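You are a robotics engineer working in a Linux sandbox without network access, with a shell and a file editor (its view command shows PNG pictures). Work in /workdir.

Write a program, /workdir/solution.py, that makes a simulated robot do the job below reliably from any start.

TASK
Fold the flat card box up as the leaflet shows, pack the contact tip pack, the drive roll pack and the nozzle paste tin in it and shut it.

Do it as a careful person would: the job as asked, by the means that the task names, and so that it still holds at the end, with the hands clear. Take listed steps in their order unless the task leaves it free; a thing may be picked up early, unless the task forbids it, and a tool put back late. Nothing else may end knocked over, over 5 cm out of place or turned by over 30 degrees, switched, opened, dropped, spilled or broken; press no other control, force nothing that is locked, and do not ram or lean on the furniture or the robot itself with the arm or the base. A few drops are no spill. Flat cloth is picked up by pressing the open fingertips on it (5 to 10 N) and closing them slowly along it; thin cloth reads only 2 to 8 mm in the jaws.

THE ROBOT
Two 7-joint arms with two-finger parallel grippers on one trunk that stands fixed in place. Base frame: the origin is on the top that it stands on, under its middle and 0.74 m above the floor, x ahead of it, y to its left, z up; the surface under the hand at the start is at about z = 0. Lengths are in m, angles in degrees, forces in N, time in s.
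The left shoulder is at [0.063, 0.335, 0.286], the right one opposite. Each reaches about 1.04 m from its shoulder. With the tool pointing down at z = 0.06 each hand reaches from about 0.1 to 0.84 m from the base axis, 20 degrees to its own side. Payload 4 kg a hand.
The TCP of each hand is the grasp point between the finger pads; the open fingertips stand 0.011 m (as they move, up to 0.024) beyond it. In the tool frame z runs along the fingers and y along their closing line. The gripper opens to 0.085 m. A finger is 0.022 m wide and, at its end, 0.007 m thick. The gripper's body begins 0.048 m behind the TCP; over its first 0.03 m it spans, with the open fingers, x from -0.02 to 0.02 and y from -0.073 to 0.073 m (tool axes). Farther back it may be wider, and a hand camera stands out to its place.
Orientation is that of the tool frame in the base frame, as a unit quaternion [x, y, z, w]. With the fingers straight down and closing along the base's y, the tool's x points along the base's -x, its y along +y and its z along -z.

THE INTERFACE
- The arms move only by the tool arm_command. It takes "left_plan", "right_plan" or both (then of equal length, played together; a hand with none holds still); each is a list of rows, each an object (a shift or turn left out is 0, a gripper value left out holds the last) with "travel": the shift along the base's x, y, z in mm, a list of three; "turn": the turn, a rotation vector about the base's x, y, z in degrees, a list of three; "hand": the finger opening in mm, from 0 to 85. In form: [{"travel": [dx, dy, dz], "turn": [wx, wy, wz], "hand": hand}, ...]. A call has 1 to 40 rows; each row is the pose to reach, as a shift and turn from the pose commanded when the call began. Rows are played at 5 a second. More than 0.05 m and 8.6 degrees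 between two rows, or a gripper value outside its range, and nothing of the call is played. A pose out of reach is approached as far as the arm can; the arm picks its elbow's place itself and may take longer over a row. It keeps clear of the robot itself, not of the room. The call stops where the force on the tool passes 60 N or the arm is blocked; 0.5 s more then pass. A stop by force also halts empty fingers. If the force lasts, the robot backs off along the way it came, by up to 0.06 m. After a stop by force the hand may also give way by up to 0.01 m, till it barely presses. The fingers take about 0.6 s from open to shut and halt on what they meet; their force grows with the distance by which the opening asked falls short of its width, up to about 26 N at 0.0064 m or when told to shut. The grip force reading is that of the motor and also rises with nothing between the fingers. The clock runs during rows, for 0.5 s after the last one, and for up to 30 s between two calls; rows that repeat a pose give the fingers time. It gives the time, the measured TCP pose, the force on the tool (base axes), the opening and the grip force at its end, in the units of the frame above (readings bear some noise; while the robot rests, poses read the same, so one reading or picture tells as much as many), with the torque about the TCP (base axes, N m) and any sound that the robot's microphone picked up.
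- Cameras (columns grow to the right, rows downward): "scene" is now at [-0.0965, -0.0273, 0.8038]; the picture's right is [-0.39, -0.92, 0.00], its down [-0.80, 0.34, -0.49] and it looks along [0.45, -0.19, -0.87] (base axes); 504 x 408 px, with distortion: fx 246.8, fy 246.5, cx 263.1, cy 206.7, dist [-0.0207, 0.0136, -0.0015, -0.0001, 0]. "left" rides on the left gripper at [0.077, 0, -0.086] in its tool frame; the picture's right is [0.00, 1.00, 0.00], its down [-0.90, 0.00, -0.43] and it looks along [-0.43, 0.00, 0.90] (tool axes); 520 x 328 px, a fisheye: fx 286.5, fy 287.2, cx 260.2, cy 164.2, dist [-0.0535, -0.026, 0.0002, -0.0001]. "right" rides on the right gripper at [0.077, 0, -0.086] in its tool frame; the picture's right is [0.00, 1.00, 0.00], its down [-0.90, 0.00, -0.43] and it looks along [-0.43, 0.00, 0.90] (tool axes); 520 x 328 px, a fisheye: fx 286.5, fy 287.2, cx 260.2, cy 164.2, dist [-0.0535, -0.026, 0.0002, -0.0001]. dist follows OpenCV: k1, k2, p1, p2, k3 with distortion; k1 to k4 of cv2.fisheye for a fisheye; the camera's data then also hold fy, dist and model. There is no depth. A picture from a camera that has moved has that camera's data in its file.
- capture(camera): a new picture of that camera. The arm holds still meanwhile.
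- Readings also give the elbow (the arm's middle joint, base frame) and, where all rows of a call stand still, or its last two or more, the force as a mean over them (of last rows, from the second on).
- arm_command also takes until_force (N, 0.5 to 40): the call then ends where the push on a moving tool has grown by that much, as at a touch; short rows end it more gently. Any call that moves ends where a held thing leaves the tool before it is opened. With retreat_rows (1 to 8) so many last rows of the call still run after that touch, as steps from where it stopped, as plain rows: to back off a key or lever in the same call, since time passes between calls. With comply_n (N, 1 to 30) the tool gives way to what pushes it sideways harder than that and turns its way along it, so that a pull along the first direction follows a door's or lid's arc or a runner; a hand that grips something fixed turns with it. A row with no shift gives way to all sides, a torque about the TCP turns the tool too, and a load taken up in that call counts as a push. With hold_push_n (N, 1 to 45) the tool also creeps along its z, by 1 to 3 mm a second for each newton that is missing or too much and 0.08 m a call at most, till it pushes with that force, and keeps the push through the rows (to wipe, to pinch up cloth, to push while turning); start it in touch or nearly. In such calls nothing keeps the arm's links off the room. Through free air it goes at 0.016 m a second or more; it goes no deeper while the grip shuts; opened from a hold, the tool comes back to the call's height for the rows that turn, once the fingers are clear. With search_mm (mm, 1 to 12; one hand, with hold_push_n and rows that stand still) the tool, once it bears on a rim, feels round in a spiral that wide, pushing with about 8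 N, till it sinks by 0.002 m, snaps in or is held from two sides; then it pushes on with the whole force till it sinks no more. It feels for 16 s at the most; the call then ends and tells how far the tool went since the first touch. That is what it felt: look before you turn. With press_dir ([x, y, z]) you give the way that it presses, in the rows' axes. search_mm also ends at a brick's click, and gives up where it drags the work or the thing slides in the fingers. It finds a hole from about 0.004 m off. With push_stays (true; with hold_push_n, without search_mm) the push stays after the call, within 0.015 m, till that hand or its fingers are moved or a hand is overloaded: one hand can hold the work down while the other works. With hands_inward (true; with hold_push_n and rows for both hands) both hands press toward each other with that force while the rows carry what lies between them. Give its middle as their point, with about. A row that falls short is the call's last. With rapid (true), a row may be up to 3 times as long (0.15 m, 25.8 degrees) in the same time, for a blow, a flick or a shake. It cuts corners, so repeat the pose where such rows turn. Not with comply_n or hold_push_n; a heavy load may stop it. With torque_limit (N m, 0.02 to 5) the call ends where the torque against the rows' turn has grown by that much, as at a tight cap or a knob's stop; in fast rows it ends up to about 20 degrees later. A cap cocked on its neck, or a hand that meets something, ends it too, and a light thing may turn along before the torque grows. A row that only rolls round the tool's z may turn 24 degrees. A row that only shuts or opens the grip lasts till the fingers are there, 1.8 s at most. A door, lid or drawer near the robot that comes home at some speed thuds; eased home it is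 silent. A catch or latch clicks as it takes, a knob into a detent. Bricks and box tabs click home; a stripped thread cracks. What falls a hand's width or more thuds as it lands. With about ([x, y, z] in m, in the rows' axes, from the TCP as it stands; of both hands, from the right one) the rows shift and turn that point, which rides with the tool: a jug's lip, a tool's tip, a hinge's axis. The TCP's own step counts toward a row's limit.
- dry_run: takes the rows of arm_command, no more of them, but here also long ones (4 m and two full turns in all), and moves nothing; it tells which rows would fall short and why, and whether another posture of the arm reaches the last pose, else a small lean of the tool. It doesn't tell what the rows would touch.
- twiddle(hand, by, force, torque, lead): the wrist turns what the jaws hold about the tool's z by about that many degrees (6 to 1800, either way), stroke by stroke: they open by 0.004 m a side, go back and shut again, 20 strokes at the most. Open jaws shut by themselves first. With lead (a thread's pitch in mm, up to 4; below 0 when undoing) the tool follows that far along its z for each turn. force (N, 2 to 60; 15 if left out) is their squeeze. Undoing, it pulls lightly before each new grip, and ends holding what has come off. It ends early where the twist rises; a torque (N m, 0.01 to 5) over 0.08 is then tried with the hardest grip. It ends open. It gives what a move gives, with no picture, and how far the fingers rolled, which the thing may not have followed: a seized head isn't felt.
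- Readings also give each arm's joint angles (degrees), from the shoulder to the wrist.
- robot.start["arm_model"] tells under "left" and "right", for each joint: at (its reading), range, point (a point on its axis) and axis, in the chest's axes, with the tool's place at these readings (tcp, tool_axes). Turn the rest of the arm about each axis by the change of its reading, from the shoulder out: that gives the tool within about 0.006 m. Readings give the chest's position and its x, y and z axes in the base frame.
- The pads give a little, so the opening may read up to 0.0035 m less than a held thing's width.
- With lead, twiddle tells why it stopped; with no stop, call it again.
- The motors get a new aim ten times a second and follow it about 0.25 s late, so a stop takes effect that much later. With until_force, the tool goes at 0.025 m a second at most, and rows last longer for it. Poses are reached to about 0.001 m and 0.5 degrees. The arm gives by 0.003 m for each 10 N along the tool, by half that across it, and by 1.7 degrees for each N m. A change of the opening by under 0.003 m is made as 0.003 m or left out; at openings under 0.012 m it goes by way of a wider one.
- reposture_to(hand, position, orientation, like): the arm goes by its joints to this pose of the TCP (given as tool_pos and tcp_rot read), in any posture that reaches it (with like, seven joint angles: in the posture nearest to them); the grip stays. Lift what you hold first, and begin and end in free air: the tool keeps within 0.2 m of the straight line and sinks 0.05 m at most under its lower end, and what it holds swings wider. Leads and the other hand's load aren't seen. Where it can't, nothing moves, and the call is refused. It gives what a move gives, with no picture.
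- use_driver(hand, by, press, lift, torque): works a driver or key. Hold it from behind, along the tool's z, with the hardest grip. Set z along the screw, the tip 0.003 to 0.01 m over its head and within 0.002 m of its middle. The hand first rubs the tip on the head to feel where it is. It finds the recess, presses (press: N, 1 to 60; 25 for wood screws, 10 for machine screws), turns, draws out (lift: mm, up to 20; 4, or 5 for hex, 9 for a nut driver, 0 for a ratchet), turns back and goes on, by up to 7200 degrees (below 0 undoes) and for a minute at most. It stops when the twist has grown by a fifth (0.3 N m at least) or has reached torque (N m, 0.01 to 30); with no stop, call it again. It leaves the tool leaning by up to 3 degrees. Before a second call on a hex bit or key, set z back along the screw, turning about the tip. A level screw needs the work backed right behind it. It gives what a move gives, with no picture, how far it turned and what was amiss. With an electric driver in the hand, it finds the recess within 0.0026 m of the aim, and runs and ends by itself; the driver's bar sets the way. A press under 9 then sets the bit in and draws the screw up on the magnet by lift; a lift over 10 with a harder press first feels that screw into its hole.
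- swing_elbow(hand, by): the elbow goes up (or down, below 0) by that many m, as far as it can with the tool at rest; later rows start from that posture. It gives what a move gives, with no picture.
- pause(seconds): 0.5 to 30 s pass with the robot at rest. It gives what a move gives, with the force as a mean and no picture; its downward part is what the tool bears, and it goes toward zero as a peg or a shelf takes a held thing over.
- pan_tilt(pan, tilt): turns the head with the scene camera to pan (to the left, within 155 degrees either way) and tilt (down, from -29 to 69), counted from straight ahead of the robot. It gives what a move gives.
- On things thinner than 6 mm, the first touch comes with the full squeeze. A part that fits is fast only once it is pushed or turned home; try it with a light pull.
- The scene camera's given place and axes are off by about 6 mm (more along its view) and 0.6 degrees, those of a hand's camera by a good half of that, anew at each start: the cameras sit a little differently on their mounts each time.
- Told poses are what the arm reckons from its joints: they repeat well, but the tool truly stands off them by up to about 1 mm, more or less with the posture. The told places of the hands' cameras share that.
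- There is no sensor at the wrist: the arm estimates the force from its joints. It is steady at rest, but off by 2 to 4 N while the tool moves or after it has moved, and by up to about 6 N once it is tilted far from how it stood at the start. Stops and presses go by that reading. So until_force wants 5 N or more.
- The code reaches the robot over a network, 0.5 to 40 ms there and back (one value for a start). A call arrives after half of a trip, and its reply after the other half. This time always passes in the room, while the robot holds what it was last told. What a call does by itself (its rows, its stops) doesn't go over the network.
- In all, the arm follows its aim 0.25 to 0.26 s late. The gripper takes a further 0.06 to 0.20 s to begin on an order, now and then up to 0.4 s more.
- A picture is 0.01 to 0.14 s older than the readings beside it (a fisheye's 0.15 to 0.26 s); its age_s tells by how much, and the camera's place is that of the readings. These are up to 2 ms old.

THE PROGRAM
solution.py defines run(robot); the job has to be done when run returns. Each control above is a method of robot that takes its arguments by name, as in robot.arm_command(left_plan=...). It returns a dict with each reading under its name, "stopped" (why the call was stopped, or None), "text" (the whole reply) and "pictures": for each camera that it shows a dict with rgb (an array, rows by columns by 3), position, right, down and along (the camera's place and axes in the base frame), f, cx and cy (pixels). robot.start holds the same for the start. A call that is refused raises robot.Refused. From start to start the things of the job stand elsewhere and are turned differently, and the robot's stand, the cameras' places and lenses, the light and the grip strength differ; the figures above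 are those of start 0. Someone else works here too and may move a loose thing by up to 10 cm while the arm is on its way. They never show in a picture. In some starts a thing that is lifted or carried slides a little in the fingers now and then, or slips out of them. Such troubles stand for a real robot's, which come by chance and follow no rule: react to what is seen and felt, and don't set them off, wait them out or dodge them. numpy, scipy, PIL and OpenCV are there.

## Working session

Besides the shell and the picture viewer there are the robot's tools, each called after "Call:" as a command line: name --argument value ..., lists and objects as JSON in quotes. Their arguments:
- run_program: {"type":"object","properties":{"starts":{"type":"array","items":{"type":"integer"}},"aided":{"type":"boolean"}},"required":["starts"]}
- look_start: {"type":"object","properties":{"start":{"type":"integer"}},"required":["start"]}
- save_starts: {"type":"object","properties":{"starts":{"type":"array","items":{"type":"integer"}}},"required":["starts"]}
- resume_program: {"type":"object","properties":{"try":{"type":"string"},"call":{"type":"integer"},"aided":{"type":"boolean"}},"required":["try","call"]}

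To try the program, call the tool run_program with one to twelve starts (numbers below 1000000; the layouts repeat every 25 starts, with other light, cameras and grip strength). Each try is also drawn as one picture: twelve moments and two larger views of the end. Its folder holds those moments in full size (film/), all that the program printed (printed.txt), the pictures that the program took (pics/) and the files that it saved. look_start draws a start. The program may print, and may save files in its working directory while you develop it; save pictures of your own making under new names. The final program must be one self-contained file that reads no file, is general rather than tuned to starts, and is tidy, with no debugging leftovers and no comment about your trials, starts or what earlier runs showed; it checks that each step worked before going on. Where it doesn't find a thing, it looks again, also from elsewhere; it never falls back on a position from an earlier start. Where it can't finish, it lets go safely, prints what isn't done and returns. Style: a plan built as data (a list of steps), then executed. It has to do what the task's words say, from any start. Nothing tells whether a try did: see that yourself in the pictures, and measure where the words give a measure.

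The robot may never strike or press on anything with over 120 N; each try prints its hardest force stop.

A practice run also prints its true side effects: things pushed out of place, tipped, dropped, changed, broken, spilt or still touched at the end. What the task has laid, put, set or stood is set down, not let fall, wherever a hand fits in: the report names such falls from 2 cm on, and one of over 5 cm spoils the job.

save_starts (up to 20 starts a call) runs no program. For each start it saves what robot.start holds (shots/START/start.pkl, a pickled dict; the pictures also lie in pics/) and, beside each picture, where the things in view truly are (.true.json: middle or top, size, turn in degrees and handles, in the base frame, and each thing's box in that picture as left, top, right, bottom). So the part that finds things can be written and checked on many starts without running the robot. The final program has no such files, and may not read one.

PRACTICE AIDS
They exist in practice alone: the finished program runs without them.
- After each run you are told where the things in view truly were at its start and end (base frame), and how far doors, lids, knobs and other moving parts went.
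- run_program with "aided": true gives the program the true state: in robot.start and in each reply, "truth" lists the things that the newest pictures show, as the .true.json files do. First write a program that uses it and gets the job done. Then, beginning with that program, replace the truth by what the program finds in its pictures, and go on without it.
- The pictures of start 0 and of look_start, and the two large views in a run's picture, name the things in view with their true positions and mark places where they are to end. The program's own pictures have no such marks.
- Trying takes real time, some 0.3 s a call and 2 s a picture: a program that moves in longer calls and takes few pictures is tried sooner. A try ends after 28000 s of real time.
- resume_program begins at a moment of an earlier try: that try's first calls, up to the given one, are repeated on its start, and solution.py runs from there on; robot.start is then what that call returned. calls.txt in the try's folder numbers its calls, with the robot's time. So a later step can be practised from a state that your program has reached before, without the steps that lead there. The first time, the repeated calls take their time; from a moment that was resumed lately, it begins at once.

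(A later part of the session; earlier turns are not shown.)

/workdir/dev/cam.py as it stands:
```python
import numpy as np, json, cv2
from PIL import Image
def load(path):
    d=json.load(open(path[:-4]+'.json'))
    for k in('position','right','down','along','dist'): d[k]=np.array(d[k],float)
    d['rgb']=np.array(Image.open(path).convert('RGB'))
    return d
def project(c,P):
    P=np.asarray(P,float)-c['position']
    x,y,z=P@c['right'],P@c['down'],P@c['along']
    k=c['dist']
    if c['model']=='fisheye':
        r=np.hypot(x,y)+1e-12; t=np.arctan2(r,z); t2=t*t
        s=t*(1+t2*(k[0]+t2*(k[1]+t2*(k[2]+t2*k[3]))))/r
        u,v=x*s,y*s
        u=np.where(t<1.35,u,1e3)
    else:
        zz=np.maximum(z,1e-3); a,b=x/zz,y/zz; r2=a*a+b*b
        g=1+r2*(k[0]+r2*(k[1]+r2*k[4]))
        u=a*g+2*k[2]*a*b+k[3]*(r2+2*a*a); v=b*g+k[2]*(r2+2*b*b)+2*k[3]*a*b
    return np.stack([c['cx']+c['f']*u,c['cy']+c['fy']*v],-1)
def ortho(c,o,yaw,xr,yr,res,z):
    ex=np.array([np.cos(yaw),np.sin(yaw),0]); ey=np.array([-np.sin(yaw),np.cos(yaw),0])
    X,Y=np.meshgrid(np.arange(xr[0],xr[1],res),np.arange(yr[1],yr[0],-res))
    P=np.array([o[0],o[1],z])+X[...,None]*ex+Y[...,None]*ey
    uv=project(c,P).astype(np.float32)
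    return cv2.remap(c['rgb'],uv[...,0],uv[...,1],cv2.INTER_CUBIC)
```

View /workdir/pics/ortho.png

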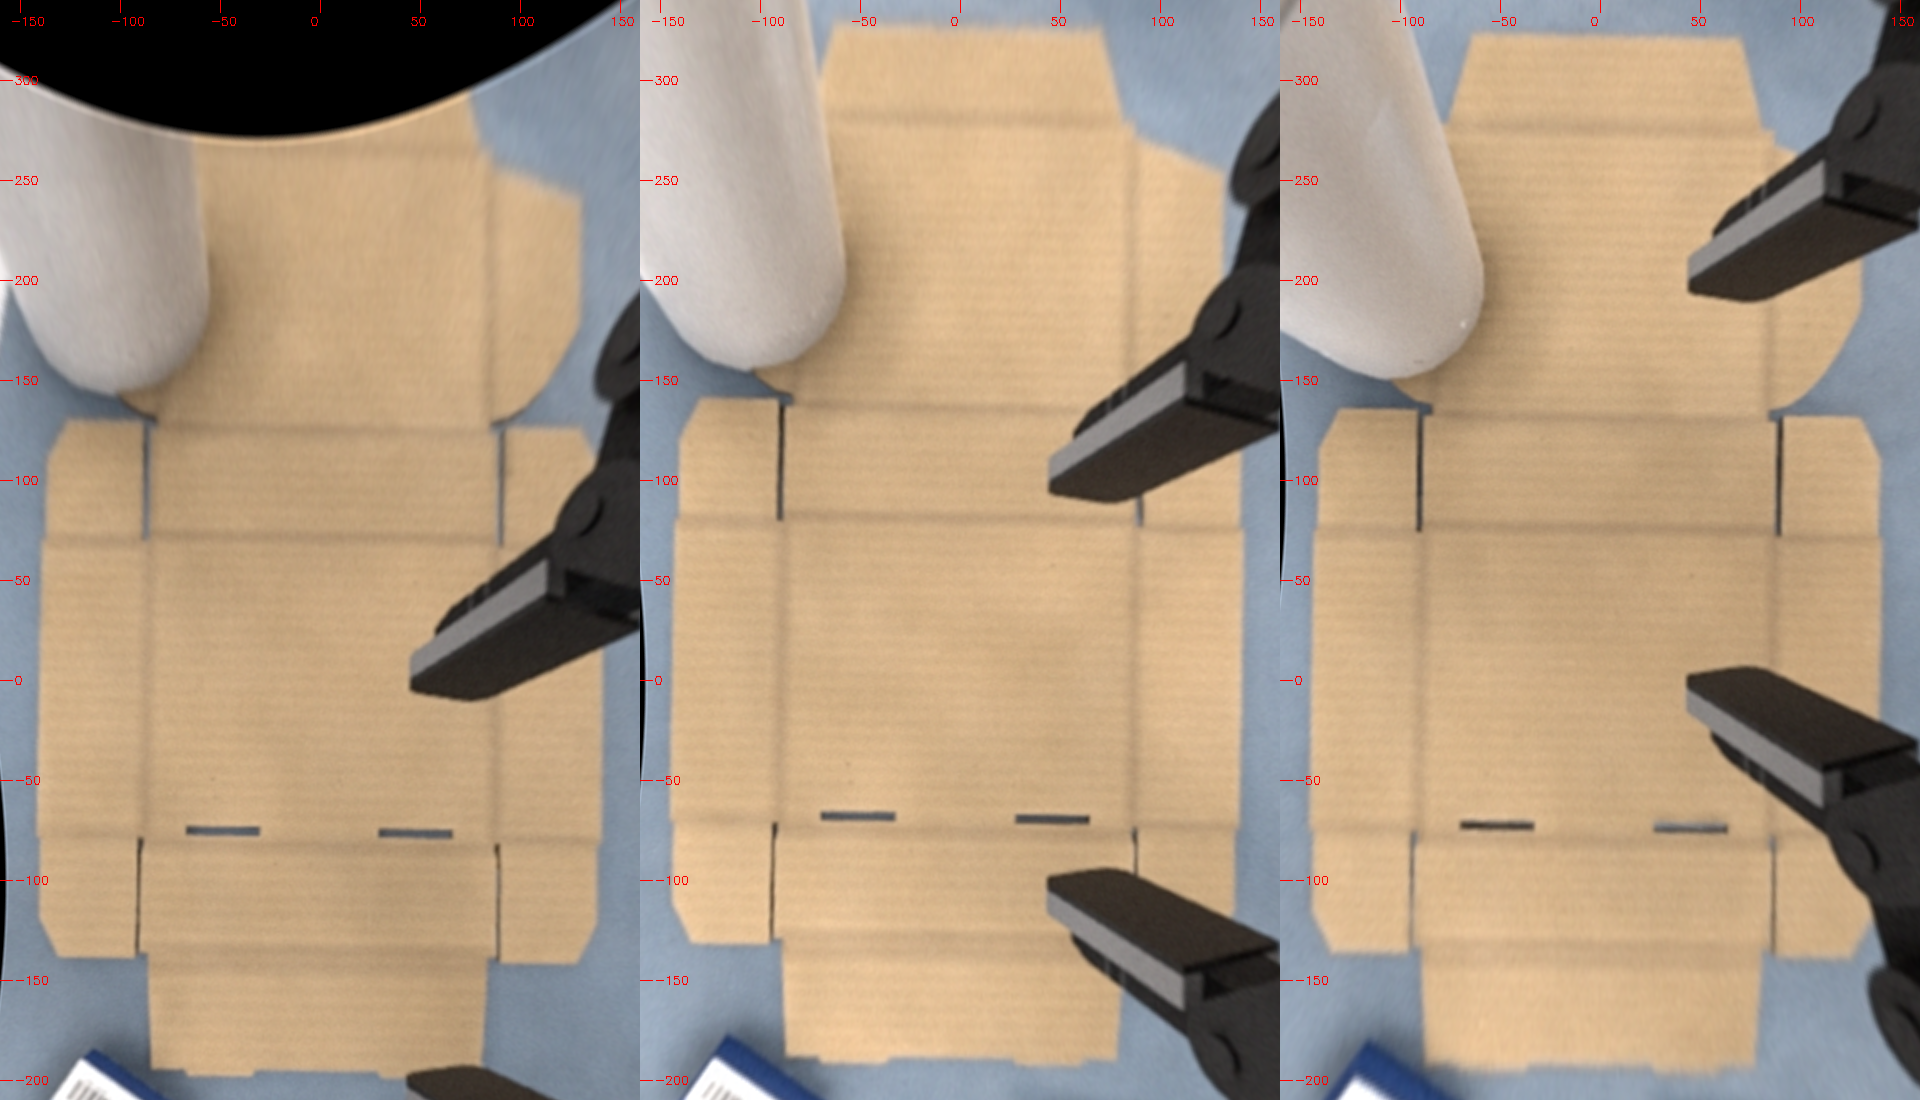

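```bash
cd /workdir; python3 - <<'E'
import json,numpy as np,sys
sys.path.insert(0,'/workdir/dev')
from cam import *
tiles=[]
res=0.004
for i in range(25):
    c=load(f'/workdir/shots/{i}/pics/000_scene.png')
    # x up, y left
    im=ortho(c,[0,0],np.radians(-90),(-.8,.9),(-.55,.9),res,0).copy()
    def px(p): return (int((-p[1]+.8)/res),int((.9-p[0])/res))
    for p in [(.06,.33),(.06,-.33),(0,0)]: cv2.circle(im,px(p),12,(255,0,0),1)
    seen={}
    for cn in ['scene','left','right']:
        for t in json.load(open(f'/workdir/shots/{i}/pics/000_{cn}.true.json'))['things']: seen[t['name']]=t
    if 'leaflet' in seen:
        t=seen['leaflet']; a=np.radians(t['yaw']); R=np.array([[np.cos(a),-np.sin(a)],[np.sin(a),np.cos(a)]])
        cv2.polylines(im,[np.array([px(t['centre'][:2]+R@(np.array(s)*t['size'][:2]/2)) for s in[(1,1),(1,-1),(-1,-1),(-1,1)]])],True,(255,255,0),1)
    cv2.putText(im,str(i),(5,25),0,.8,(0,255,0),2)
    tiles.append(im)
Image.fromarray(np.vstack([np.hstack(tiles[r*5:r*5+5]) for r in range(5)])).save('/workdir/pics/top.png')
E
```

```text
(no output)
```

View /workdir/pics/top.png

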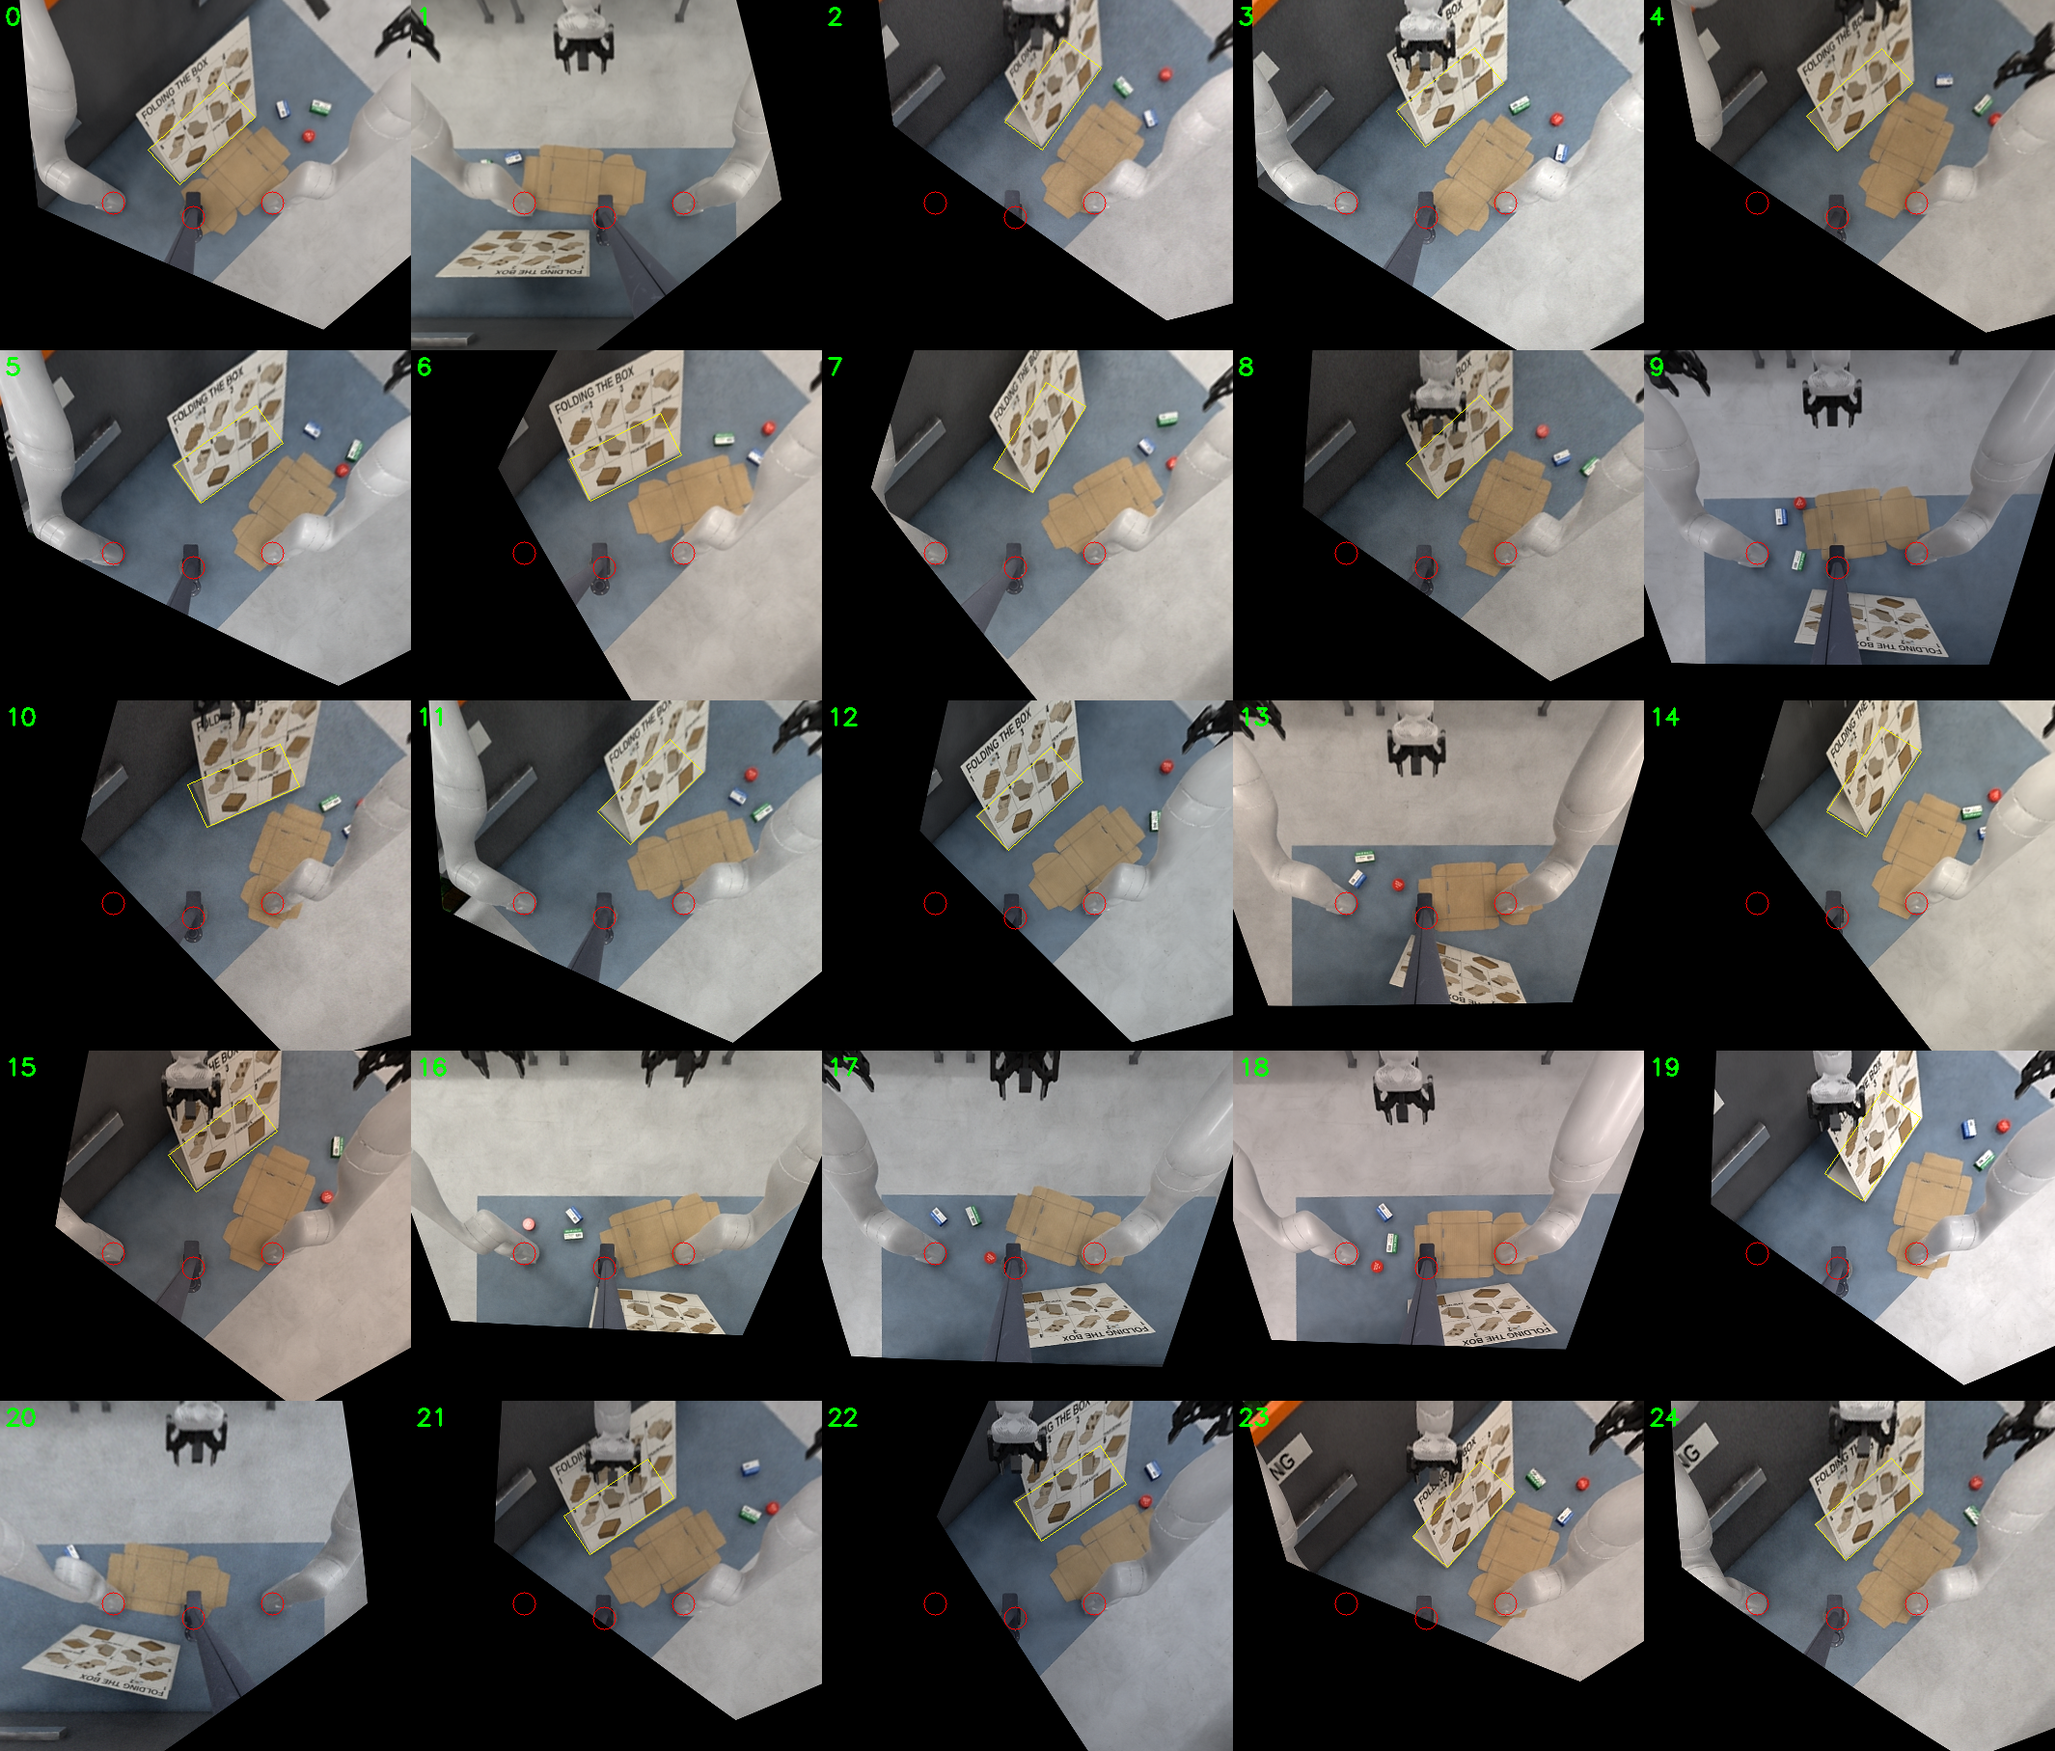

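```bash
cd /workdir; cat > dev/lib0.py <<'E'
import numpy as np, time, json
from scipy.spatial.transform import Rotation as Rot
np.set_printoptions(precision=1,suppress=True,linewidth=150)
def unit(v):
    v=np.asarray(v,float); return v/np.linalg.norm(v)
def frame(z,x):
    z=unit(z); x=np.asarray(x,float); x=unit(x-z*(x@z)); return np.column_stack([x,np.cross(z,x),z])
def rot(axis,deg): return Rot.from_rotvec(unit(axis)*np.radians(deg)).as_matrix()
X,Y,Z=np.eye(3)
class Bot:
    """poses in the box frame, mm; p is the closed fingertip"""
    TIP=24.
    def __init__(s,robot):
        s.r=robot; s.last=robot.start
        s.p={h:np.array(robot.start[h+'_tool_pos'])*1000 for h in('left','right')}
        s.R={h:Rot.from_quat(robot.start[h+'_tcp_rot']).as_matrix() for h in('left','right')}
        s.O=np.zeros(3); s.B=np.eye(3)
    def setbox(s,c,yaw):
        s.O=np.array([c[0]*1000,c[1]*1000,0.]); s.B=rot(Z,yaw)
    def now(s,h):
        R=s.B.T@s.R[h]; return s.B.T@(s.p[h]-s.O)+R[:,2]*s.TIP,R
    def meas(s,h):
        R=s.B.T@Rot.from_quat(s.last[h+'_tcp_rot']).as_matrix()
        return s.B.T@(np.array(s.last[h+'_tool_pos'])*1000-s.O)+R[:,2]*s.TIP,R
    def path(s,h,wps,step=40,**kw):
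        p0,R0=s.now(h); seq=[]
        for wp in wps:
            p=np.array(wp[0],float); R=wp[1] if len(wp)>1 and wp[1] is not None else R0; hand=wp[2] if len(wp)>2 else None
            w=Rot.from_matrix(R@R0.T).as_rotvec()
            n=int(max(1,np.ceil((np.linalg.norm(p-p0)+np.linalg.norm(w)*s.TIP)/step-1e-6),np.ceil(np.degrees(np.linalg.norm(w))/8)))
            for i in range(1,n+1):
                Ri=Rot.from_rotvec(w*i/n).as_matrix()@R0
                seq.append((s.O+s.B@(p0+(p-p0)*i/n-Ri[:,2]*s.TIP),s.B@Ri,hand))
            p0,R0=p,R
        for k in range(0,len(seq),40):
            rows=[]
            for p,R,hand in seq[k:k+40]:
                r=dict(travel=(p-s.p[h]).tolist(),turn=np.degrees(Rot.from_matrix(R@s.R[h].T).as_rotvec()).tolist())
                if hand is not None: r['hand']=hand
                rows.append(r)
            o=s.r.arm_command(**{h+'_plan':rows},**kw); s.last=o
            s.p[h],s.R[h]=p,R
            if o['stopped']:
                s.p[h]=np.array(o[h+'_tool_pos'])*1000; s.R[h]=Rot.from_quat(o[h+'_tcp_rot']).as_matrix()
                break
        return o
    def move(s,h,p,R=None,hand=None,**kw): return s.path(h,[(p,R,hand)],**kw)
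    def rel(s,h,d,**kw): return s.move(h,s.now(h)[0]+d,**kw)
    def rep(s,h,tag=''):
        o=s.last; p,R=s.meas(h)
        print(f"{tag} {h} t={o['clock']} tip={p} cmd={s.now(h)[0]} aerr={np.degrees(Rot.from_matrix(R@s.now(h)[1].T).magnitude()):.1f} F={s.B.T@o[h+'_contact_force']} w={o[h+'_gripper_width']} stop={o['stopped']}", o.get('sound',''))
    def look(s,cam='scene',tag=''):
        o=s.r.capture(camera=cam)
        out=[]
        for t in o['truth']:
            if 'now' in t and abs(t['now'])>0.4: out.append(f"{t['name'][14:]}={t['now']:.0f}")
            if t['name']=='flat card box': out.append(f"BOX {s.B.T@(np.array(t['centre'])*1000-s.O)} yaw {t['yaw']} tilt {t['tilt']}")
        print('  look',tag,', '.join(out))
        return o
E
cat dev/lib0.py > solution.py; cat >> solution.py <<'E'
def run(robot):
    t0=time.time()
    b=Bot(robot)
    T={t['name']:t for t in robot.start['truth']}
    B=T['flat card box']; b.setbox(B['centre'],B['yaw'])
    # right hand holds, leaning toward the lid
    Rr=rot(X,-30)@frame(-Z,Y)
    print(b.now('right'), b.now('left'))
    Rr=rot(X,-25)@frame(-Z,X)
    b.move('right',[0,30,150],Rr,0); b.rep('right')
    b.move('right',[0,30,20]); b.rep('right')
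    o=b.move('right',[0,30,-5],until_force=8,step=3); b.rep('right'); print(o['text'])
    o=robot.pause(seconds=1); b.last=o; b.rep('right')
    Rl=frame(-Z,X)
    b.move('left',[0,-200,150],Rl,0); b.rep('left')
    b.move('left',[0,-203,15]); b.rep('left')
    o=b.move('left',[0,-203,-5],until_force=6,step=2); b.rep('left')
    for i in range(5):
        b.rel('left',[0,0,0.5]); b.rep('left')
    b.look('scene'); b.look('left')
    print(time.time()-t0)
E
```

```text
(no output)
```

Call:
run_program --starts '[9]' --aided true

```text
start 9: the program ran to its end; ended at 16 s after 14 calls; force stops 0; side effects: none; picture: runs/005_start9/film.png
truly, at the start (base frame, m): flat card box middle [0.184, -0.057, 0.002], turned -174.0 degrees; contact tip pack middle [0.215, 0.224, 0.009], turned -176.0 degrees; flat card box inside top [0.184, -0.059, 0.003], turned -174.0 degrees; drive roll pack middle [0.036, 0.155, 0.009], turned 165.0 degrees; nozzle paste tin middle [0.269, 0.147, 0.01], turned -27.0 degrees; flat card box left side middle [0.297, -0.045, 0.002], turned to -0.0 degrees (shut 90.0, open 0.0); flat card box left front ear middle [0.285, 0.057, 0.002], turned to -0.0 degrees (shut 90.0, open 0.0); flat card box left back ear middle [0.308, -0.147, 0.002], turned to 0.0 degrees (shut 90.0, open 0.0); flat card box front wall middle [0.173, 0.045, 0.002], turned to -0.0 degrees (shut 90.0, open 0.0); flat card box wall top middle [0.17, 0.075, 0.002], turned to -0.0 degrees (shut 90.0, open 0.0); flat card box inner wall middle [0.167, 0.104, 0.002], turned to -0.0 degrees (shut 90.0, open 0.0); flat card box back wall middle [0.195, -0.16, 0.002], turned to -0.0 degrees (shut 90.0, open 0.0); flat card box left lid wing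 middle [0.308, -0.249, 0.002], turned to 0.0 degrees (shut 90.0, open 0.0); flat card box lid middle [0.206, -0.257, 0.002], turned to 0.0 degrees (shut 90.0, open 0.0); flat card box right side middle [0.072, -0.07, 0.002], turned to -0.0 degrees (shut 90.0, open 0.0); flat card box right front ear middle [0.061, 0.032, 0.002], turned to -0.0 degrees (shut 90.0, open 0.0)
truly, at the end (base frame, m): flat card box middle [0.184, -0.057, 0.002], turned -174.0 degrees; contact tip pack middle [0.215, 0.224, 0.009], turned -176.0 degrees; flat card box inside top [0.184, -0.059, 0.003], turned -174.0 degrees; drive roll pack middle [0.036, 0.155, 0.009], turned 165.0 degrees; nozzle paste tin middle [0.269, 0.147, 0.01], turned -27.0 degrees; flat card box inner wall middle [0.167, 0.104, 0.002], turned to -0.0 degrees (shut 90.0, open 0.0); flat card box wall top middle [0.17, 0.075, 0.002], turned to -0.0 degrees (shut 90.0, open 0.0); flat card box front wall middle [0.173, 0.045, 0.002], turned to -0.0 degrees (shut 90.0, open 0.0); flat card box back wall middle [0.195, -0.16, 0.002], turned to -0.0 degrees (shut 90.0, open 0.0); flat card box left front ear middle [0.285, 0.057, 0.002], turned to -0.0 degrees (shut 90.0, open 0.0); flat card box right front ear middle [0.061, 0.032, 0.002], turned to -0.0 degrees (shut 90.0, open 0.0); flat card box left side middle [0.297, -0.045, 0.002], turned to -0.0 degrees (shut 90.0, open 0.0); flat card box right side middle [0.072, -0.07, 0.002], turned to -0.0 degrees (shut 90.0, open 0.0); flat card box left back ear middle [0.308, -0.147, 0.002], turned to 0.0 degrees (shut 90.0, open 0.0); flat card box right back ear middle [0.083, -0.172, 0.002], turned to 0.0 degrees (shut 90.0, open 0.0); flat card box lid middle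 [0.206, -0.257, 0.002], turned to 0.0 degrees (shut 90.0, open 0.0)
truly, parts that move: flat card box left side turns from 90 (shut) to 0 (open) degrees: -0 at the start, -0 to -0 on the way, -0 at the end; flat card box left front ear turns from 90 (shut) to 0 (open) degrees: -0 at the start, -0 to -0 on the way, -0 at the end; flat card box left back ear turns from 90 (shut) to 0 (open) degrees: 0 at the start, 0 to 0 on the way, 0 at the end; flat card box front wall turns from 90 (shut) to 0 (open) degrees: -0 at the start, -0 to -0 on the way, -0 at the end; flat card box wall top turns from 90 (shut) to 0 (open) degrees: -0 at the start, -0 to -0 on the way, -0 at the end; flat card box inner wall turns from 90 (shut) to 0 (open) degrees: -0 at the start, -0 to -0 on the way, -0 at the end; flat card box back wall turns from 90 (shut) to 0 (open) degrees: -0 at the start, -0 to -0 on the way, -0 at the end; flat card box left lid wing turns from 90 (shut) to 0 (open) degrees: 0 at the start, 0 to 0 on the way, 0 at the end
.1, -1. ,  0. ],
       [ 0. ,  0. , -1. ]])) (array([-352.3, -435.8,  217.6]), array([[ 1. , -0.1,  0. ],
       [-0.1, -1. ,  0. ],
       [ 0. ,  0. , -1. ]]))
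 right t=3.6 tip=[ -0.   30.2 150.4] cmd=[  0.  30. 150.] aerr=0.2 F=[0.4 0.7 1.2] w=0.0 stop=None 
 right t=4.7 tip=[ -0.3  29.8 137.4] cmd=[ 0. 30. 20.] aerr=0.3 F=[0.9 0.3 1.6] w=0.0 stop=None 
 right t=5.8 tip=[ -1.6  28.9 133. ] cmd=[ 0. 30. -5.] aerr=0.7 F=[0.4 0.6 0.8] w=0.0 stop=None 
clock: 5.8
left_tool_pos: [0.4888, 0.4133, 0.2416]
left_tcp_rot: [0.0, 1.0, 0.0, 0.0]
left_contact_force: [0.0, 0.7, 0.1]
left_torque: [0.07, -0.06, -0.04]
left_gripper_width: 0.0852
left_finger_force: 0.0
left_joint angles: [28.8, 29.3, 61.0, 94.6, -26.7, 72.1, -142.5]
left_elbow: [0.2491, 0.236, 0.6501]
right_tool_pos: [0.1899, -0.0955, 0.1548]
right_tcp_rot: [-0.052, 0.976, 0.213, -0.016]
right_contact_force: [-0.3, -0.6, 0.8]
right_torque: [0.02, -0.06, -0.11]
right_gripper_width: 0.0
right_finger_force: 17.3
right_joint angles: [-32.5, 29.1, -90.7, 144.9, 38.2, 20.2, 98.3]
right_elbow: [0.2221, -0.4469, 0.6562]
right hand out of reach, approached as far as the arm can: row 3 (row 3: joint 4 at its end (1 is at the shoulder); short by 0.004 m and 0.0 degrees)
right joints allow a turn about the tool's z of: [350.0, -130.0]
chest position: [-0.0, 0.0001, 0.286]
chest axes: [[1.0, 0.0, 0.0], [0.0, 1.0, 0.0], [0.0, 0.0, 1.0]]
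head pan, tilt: [-0.2, 71.6]
 right t=7.3 tip=[ -1.7  29.  133.1] cmd=[ 0. 30. -5.] aerr=0.7 F=[0.4 0.7 0.8] w=0.0 stop=None 
 left t=10.4 tip=[   0.2 -199.5  150.4] cmd=[  -0. -200.  150.] aerr=0.6 F=[1.7 0.6 0.9] w=0.0 stop=None 
 left t=11.3 tip=[  -0.5 -201.8   88.9] cmd=[  -0. -203.   15.] aerr=0.4 F=[0.6 1.5 0.5] w=0.0 stop=None 
 left t=12.2 tip=[  -0.2 -201.5   88.1] cmd=[  -0. -203.   -5.] aerr=0.3 F=[ 0.8  1.6 -0.7] w=0.0 stop=None 
 left t=12.9 tip=[  -0.2 -201.5   88.1] cmd=[  -0.  -203.    -4.5] aerr=0.3 F=[ 0.8  1.5 -0.7] w=0.0 stop=None 
 left t=13.6 tip=[  -0.5 -201.6   88.9] cmd=[   0. -203.   -4.] aerr=0.3 F=[-0.2  1.3 -1.2] w=0.0 stop=None 
 left t=14.3 tip=[  -0.5 -201.7   88.9] cmd=[   0.  -203.    -3.5] aerr=0.3 F=[-0.2  1.3 -1.1] w=0.0 stop=None 
 left t=15.0 tip=[  -0.3 -201.5   89.9] cmd=[   0. -203.   -3.] aerr=0.3 F=[ 0.4  1.4 -1.6] w=0.0 stop=None 
 left t=15.7 tip=[  -0.3 -201.6   89.8] cmd=[   0.  -203.    -2.5] aerr=0.3 F=[ 0.4  1.4 -1.6] w=0.0 stop=None 
  look  BOX [0. 0. 2.] yaw -174.0 tilt 0
  look  BOX [0. 0. 2.] yaw -174.0 tilt 0
14.949301719665527
```

```bash
cd /workdir; python3 -c "import mujoco" ; python3 -c "import matplotlib; print('mpl')"; python3 -c "import numba"; python3 -c "import scipy,cv2,numpy;print(scipy.__version__,cv2.__version__,numpy.__version__)"; which gcc g++ cc
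cat dev/lib0.py > solution.py; cat >> solution.py <<'E'
def run(robot):
    t0=time.time()
    b=Bot(robot)
    T={t['name']:t for t in robot.start['truth']}
    B=T['flat card box']; b.setbox(B['centre'],B['yaw'])
    Rr=rot(X,20)@frame(-Z,-X)
    b.move('right',[-20,-50,150],Rr,0); b.rep('right')
    b.move('right',[-20,-50,15]); b.rep('right')
    o=b.move('right',[-20,-50,-5],until_force=8,step=3); b.rep('right'); print(o['text'])
    Rl=frame(-Z,X)
    o=b.move('left',[100,150,330],frame(-Z,Y),0); b.rep('left')
    print(o["left joints allow a turn about the tool's z of"])
    o=b.move('left',[157,20,150],Rl,0); b.rep('left')
    print(o['text'])
    b.move('left',[157,20,15]); b.rep('left')
    o=b.move('left',[157,20,-5],until_force=6,step=2); b.rep('left')
    for i in range(4):
        b.rel('left',[0,0,1.0]); b.rep('left')
    b.look('scene'); b.look('left')
    print(time.time()-t0)
E
```

```text
1.16.1 4.12.0 2.3.5Traceback (most recent call last):
  File "<string>", line 1, in <module>
    import matplotlib; print('mpl')
    ^^^^^^^^^^^^^^^^^
ModuleNotFoundError: No module named 'matplotlib'
Traceback (most recent call last):
  File "<string>", line 1, in <module>
    import numba
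ModuleNotFoundError: No module named 'numba'
which: no gcc in (/usr/local/sbin:/usr/local/bin:/usr/sbin:/usr/bin:/sbin:/bin)
which: no g++ in (/usr/local/sbin:/usr/local/bin:/usr/sbin:/usr/bin:/sbin:/bin)
which: no cc in (/usr/local/sbin:/usr/local/bin:/usr/sbin:/usr/bin:/sbin:/bin)
```

Call:
run_program --starts '[12]' --aided true

```text
start 12: the program ran to its end; ended at 19 s after 13 calls; force stops 0; side effects: spares box is still touched; picture: runs/006_start12/film.png
truly, at the start (base frame, m): flat card box middle [0.281, -0.35, 0.002], turned 39.0 degrees; contact tip pack middle [0.43, -0.714, 0.009], turned -146.0 degrees; flat card box inside top [0.28, -0.348, 0.003], turned 39.0 degrees; drive roll pack middle [0.392, -0.583, 0.009], turned -179.0 degrees; nozzle paste tin middle [0.612, -0.626, 0.01], turned -98.0 degrees; leaflet middle [0.491, -0.063, 0.133], turned -47.0 degrees; flat card box inner wall middle [0.383, -0.476, 0.002], turned to -0.0 degrees (shut 90.0, open 0.0); flat card box wall top middle [0.365, -0.453, 0.002], turned to -0.0 degrees (shut 90.0, open 0.0); flat card box front wall middle [0.346, -0.43, 0.002], turned to -0.0 degrees (shut 90.0, open 0.0); flat card box right front ear middle [0.434, -0.358, 0.002], turned to -0.0 degrees (shut 90.0, open 0.0); flat card box left front ear middle [0.258, -0.5, 0.002], turned to -0.0 degrees (shut 90.0, open 0.0); flat card box right side middle [0.369, -0.278, 0.002], turned to -0.0 degrees (shut 90.0, open 0.0); flat card box left side middle [0.193, -0.421, 0.002], turned to -0.0 degrees (shut 90.0, open 0.0); flat card box right back ear middle [0.305, -0.199, 0.002], turned to 0.0 degrees (shut 90.0, open 0.0)
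truly, at the end (base frame, m): flat card box middle [0.281, -0.35, 0.002], turned 39.0 degrees; flat card box inside top [0.28, -0.348, 0.003], turned 39.0 degrees; nozzle paste tin middle [0.612, -0.626, 0.01], turned -98.0 degrees; flat card box front wall middle [0.346, -0.43, 0.002], turned to 0.0 degrees (shut 90.0, open 0.0); flat card box wall top middle [0.365, -0.453, 0.002], turned to -0.0 degrees (shut 90.0, open 0.0); flat card box left front ear middle [0.258, -0.501, 0.002], turned to 0.0 degrees (shut 90.0, open 0.0); flat card box inner wall middle [0.383, -0.476, 0.002], turned to -0.0 degrees (shut 90.0, open 0.0); flat card box left side middle [0.193, -0.421, 0.002], turned to 0.0 degrees (shut 90.0, open 0.0); flat card box right back ear middle [0.305, -0.199, 0.002], turned to 0.0 degrees (shut 90.0, open 0.0); flat card box right front ear middle [0.433, -0.359, 0.002], turned to 0.0 degrees (shut 90.0, open 0.0); flat card box right side middle [0.369, -0.279, 0.002], turned to 0.0 degrees (shut 90.0, open 0.0); flat card box back wall middle [0.216, -0.269, 0.002], turned to 0.0 degrees (shut 90.0, open 0.0); flat card box right lid wing middle [0.232, -0.126, 0.002], turned to -0.0 degrees (shut 90.0, open 0.0); flat card box left back ear middle [0.129, -0.341, 0.002], turned to 0.0 degrees (shut 90.0, open 0.0); flat card box lid middle [0.155, -0.193, 0.002], turned to -0.0 degrees (shut 90.0, open 0.0); leaflet middle [0.491, -0.063, 0.133], turned -47.0 degrees
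truly, parts that move: flat card box inner wall turns from 90 (shut) to 0 (open) degrees: -0 at the start, -0 to -0 on the way, -0 at the end; flat card box wall top turns from 90 (shut) to 0 (open) degrees: -0 at the start, -0 to -0 on the way, -0 at the end; flat card box front wall turns from 90 (shut) to 0 (open) degrees: -0 at the start, -0 to -0 on the way, 0 at the end; flat card box right front ear turns from 90 (shut) to 0 (open) degrees: -0 at the start, -0 to -0 on the way, 0 at the end; flat card box left front ear turns from 90 (shut) to 0 (open) degrees: -0 at the start, -0 to -0 on the way, 0 at the end; flat card box right side turns from 90 (shut) to 0 (open) degrees: -0 at the start, -0 to -0 on the way, 0 at the end; flat card box left side turns from 90 (shut) to 0 (open) degrees: -0 at the start, -0 to -0 on the way, 0 at the end; flat card box right back ear turns from 90 (shut) to 0 (open) degrees: 0 at the start, 0 to 0 on the way, 0 at the end
ight_contact_force: [1.4, 1.2, 3.6]
right_torque: [-0.14, 0.1, 0.26]
right_gripper_width: 0.0
right_finger_force: 27.2
right_joint angles: [-17.4, 38.1, 13.5, 126.0, -25.3, 38.6, -88.9]
right_elbow: [0.307, -0.4131, 0.6159]
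right joints allow a turn about the tool's z of: [140.0, -360.0]
chest position: [0.0001, -0.0, 0.2859]
chest axes: [[1.0, 0.0, 0.0], [0.0, 1.0, 0.0], [0.0, 0.0, 1.0]]
head pan, tilt: [-44.8, 51.7]
stopped in row 7 (right hand): the force on the tool changed by as much as was asked; the commanded pose now lies on the row's line, as far along as the tool got
 left t=9.0 tip=[101.2 149.3 330. ] cmd=[100. 150. 330.] aerr=0.3 F=[ 0.8 -1.1 -1.6] w=0.0 stop=None 
[30.0, -360.0]
 left t=11.6 tip=[127.6  89.  245.7] cmd=[157.  20. 150.] aerr=48.2 F=[-0.1  0.8 -1.1] w=0.0 stop=None 
clock: 11.6
left_tool_pos: [0.3241, -0.2005, 0.2697]
left_tcp_rot: [0.724, 0.69, 0.0, 0.001]
left_contact_force: [-0.6, 0.6, -1.1]
left_torque: [-0.13, -0.16, 0.14]
left_gripper_width: 0.0
left_finger_force: 27.9
left_joint angles: [42.4, 71.0, -110.5, 51.2, 87.1, 117.4, 175.0]
left_elbow: [0.3619, 0.073, 0.4278]
left hand out of reach, approached as far as the arm can: row 6 (row 6: joint 6, 7 at its end (1 is at the shoulder); short by 0.007 m and 3.0 degrees)
right_tool_pos: [0.3025, -0.407, 0.0266]
right_tcp_rot: [-0.327, 0.929, 0.164, -0.059]
right_contact_force: [1.5, 1.5, 3.2]
right_torque: [-0.05, 0.17, 0.19]
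right_gripper_width: 0.0
right_finger_force: 27.4
right_joint angles: [-17.4, 38.0, 13.6, 126.0, -25.2, 38.6, -88.8]
right_elbow: [0.307, -0.4131, 0.6159]
left joints allow a turn about the tool's z of: [0.0, -350.0]
chest position: [0.0001, -0.0, 0.2859]
chest axes: [[1.0, 0.0, 0.0], [0.0, 1.0, 0.0], [0.0, 0.0, 1.0]]
head pan, tilt: [-44.8, 51.7]
 left t=13.6 tip=[126.4  89.1 110.5] cmd=[157.  20.  15.] aerr=48.2 F=[-0.5 -1.  -1.8] w=0.0 stop=None 
 left t=16.2 tip=[127.   89.1  91. ] cmd=[157.  20.  -5.] aerr=48.2 F=[ 1.5  0.2 -0.9] w=0.0 stop=None 
 left t=16.9 tip=[126.9  89.1  91.9] cmd=[157.  20.  -4.] aerr=48.2 F=[ 1.2 -0.2 -1.7] w=0.0 stop=None 
 left t=17.6 tip=[127.   89.2  93. ] cmd=[157.  20.  -3.] aerr=48.2 F=[ 1.4  1.4 -1.6] w=0.0 stop=None 
 left t=18.4 tip=[126.9  89.1  94.2] cmd=[157.  20.  -2.] aerr=48.2 F=[ 0.7  0.5 -0.8] w=0.0 stop=None 
 left t=19.1 tip=[126.9  89.1  94.1] cmd=[157.  20.  -1.] aerr=48.2 F=[ 0.6  0.4 -0.8] w=0.0 stop=None 
  look  BOX [0. 0. 2.] yaw 39.0 tilt 0
  look  BOX [0. 0. 2.] yaw 39.0 tilt 0
26.84921884536743
```

```bash
cd /workdir; python3 -c "import mujoco; print(mujoco.__version__)"; python3 - <<'E'
import importlib.metadata as m
print(sorted((d.metadata['Name'],d.version) for d in m.distributions()))
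E
ls runs/006_start12/film
```

```text
3.10.0
[('PyOpenGL', '3.1.10'), ('absl-py', '2.2.2'), ('etils', '1.12.0'), ('fsspec', '2024.12.0'), ('glfw', '2.10.0'), ('importlib_resources', '6.4.4'), ('mujoco', '3.10.0'), ('numpy', '2.3.5'), ('opencv-python-headless', '4.12.0.88'), ('pillow', '12.3.0'), ('scipy', '1.16.1'), ('typing_extensions', '4.15.0'), ('zipp', '3.21.0')]
00_0s.png
01_0s.png
02_6s.png
03_6s.png
04_12s.png
05_12s.png
06_17s.png
07_17s.png
08_19s.png
09_19s.png
10_19s.png
11_19s.png
```

View /workdir/runs/006_start12/film.png

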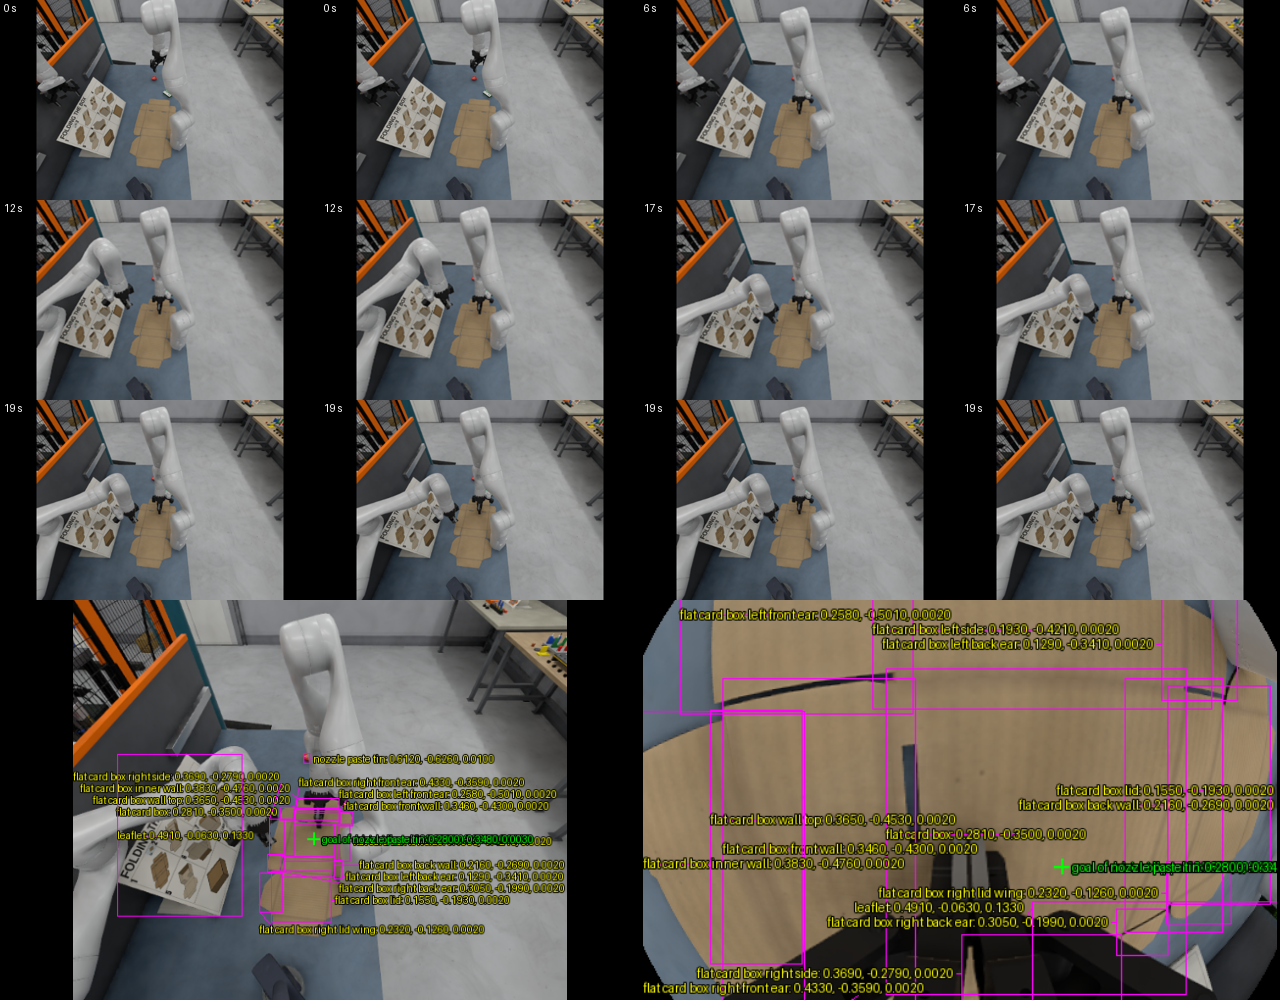

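```bash
cd /workdir; cat > dev/kin0.py <<'E'
import numpy as np,pickle
from scipy.spatial.transform import Rotation as Rot
np.set_printoptions(precision=4,suppress=True,linewidth=150)
for st in (0,9):
  d=pickle.load(open(f'/workdir/shots/{st}/start.pkl','rb'))
  for h in('left','right'):
    m=d['arm_model'][h]
    P=np.array(m['point']); A=np.array(m['axis']); A/=np.linalg.norm(A,axis=1)[:,None]; t=np.array(m['tcp']); T=np.array(m['tool_axes']).T
    for j in range(7):
        R=Rot.from_rotvec(-A[j]*np.radians(m['at'][j])).as_matrix()
        P[j+1:]=(P[j+1:]-P[j])@R.T+P[j]; A[j+1:]=A[j+1:]@R.T; t=R@(t-P[j])+P[j]; T=R@T
    print(st,h); print(np.hstack([P,A])); print(t); print(T)
E
python3 dev/kin0.py | head -26
```

```text
0 left
[[ 0.06    0.33   -0.1283  0.      0.     -1.    ]
 [ 0.06    0.3354  0.      0.      1.      0.    ]
 [ 0.06    0.3418  0.2104 -0.0001 -0.      1.    ]
 [ 0.06    0.3353  0.4207 -0.0001  1.     -0.    ]
 [ 0.0599  0.329   0.6292 -0.      0.      1.    ]
 [ 0.0599  0.3289  0.7351 -0.      1.      0.    ]
 [ 0.0599  0.3287  0.9025 -0.0002 -0.      1.    ]]
[0.0598 0.3287 1.0446]
[[-1.      0.0001 -0.0002]
 [-0.0001 -1.     -0.    ]
 [-0.0002 -0.      1.    ]]
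0 right
[[ 0.06   -0.33   -0.1283  0.      0.      1.    ]
 [ 0.06   -0.3354  0.     -0.0001  1.      0.    ]
 [ 0.06   -0.3418  0.2104  0.      0.     -1.    ]
 [ 0.0599 -0.3353  0.4208 -0.      1.      0.    ]
 [ 0.0599 -0.329   0.6292  0.0001  0.0001 -1.    ]
 [ 0.0599 -0.3288  0.7352 -0.      1.      0.0001]
 [ 0.0599 -0.3286  0.9026  0.0001  0.0001 -1.    ]]
[ 0.0599 -0.3286  1.0447]
[[-1.     -0.     -0.0001]
 [ 0.     -1.     -0.0001]
 [-0.0001 -0.0001  1.    ]]
9 left
[[ 0.06    0.33   -0.1283  0.      0.     -1.    ]
```

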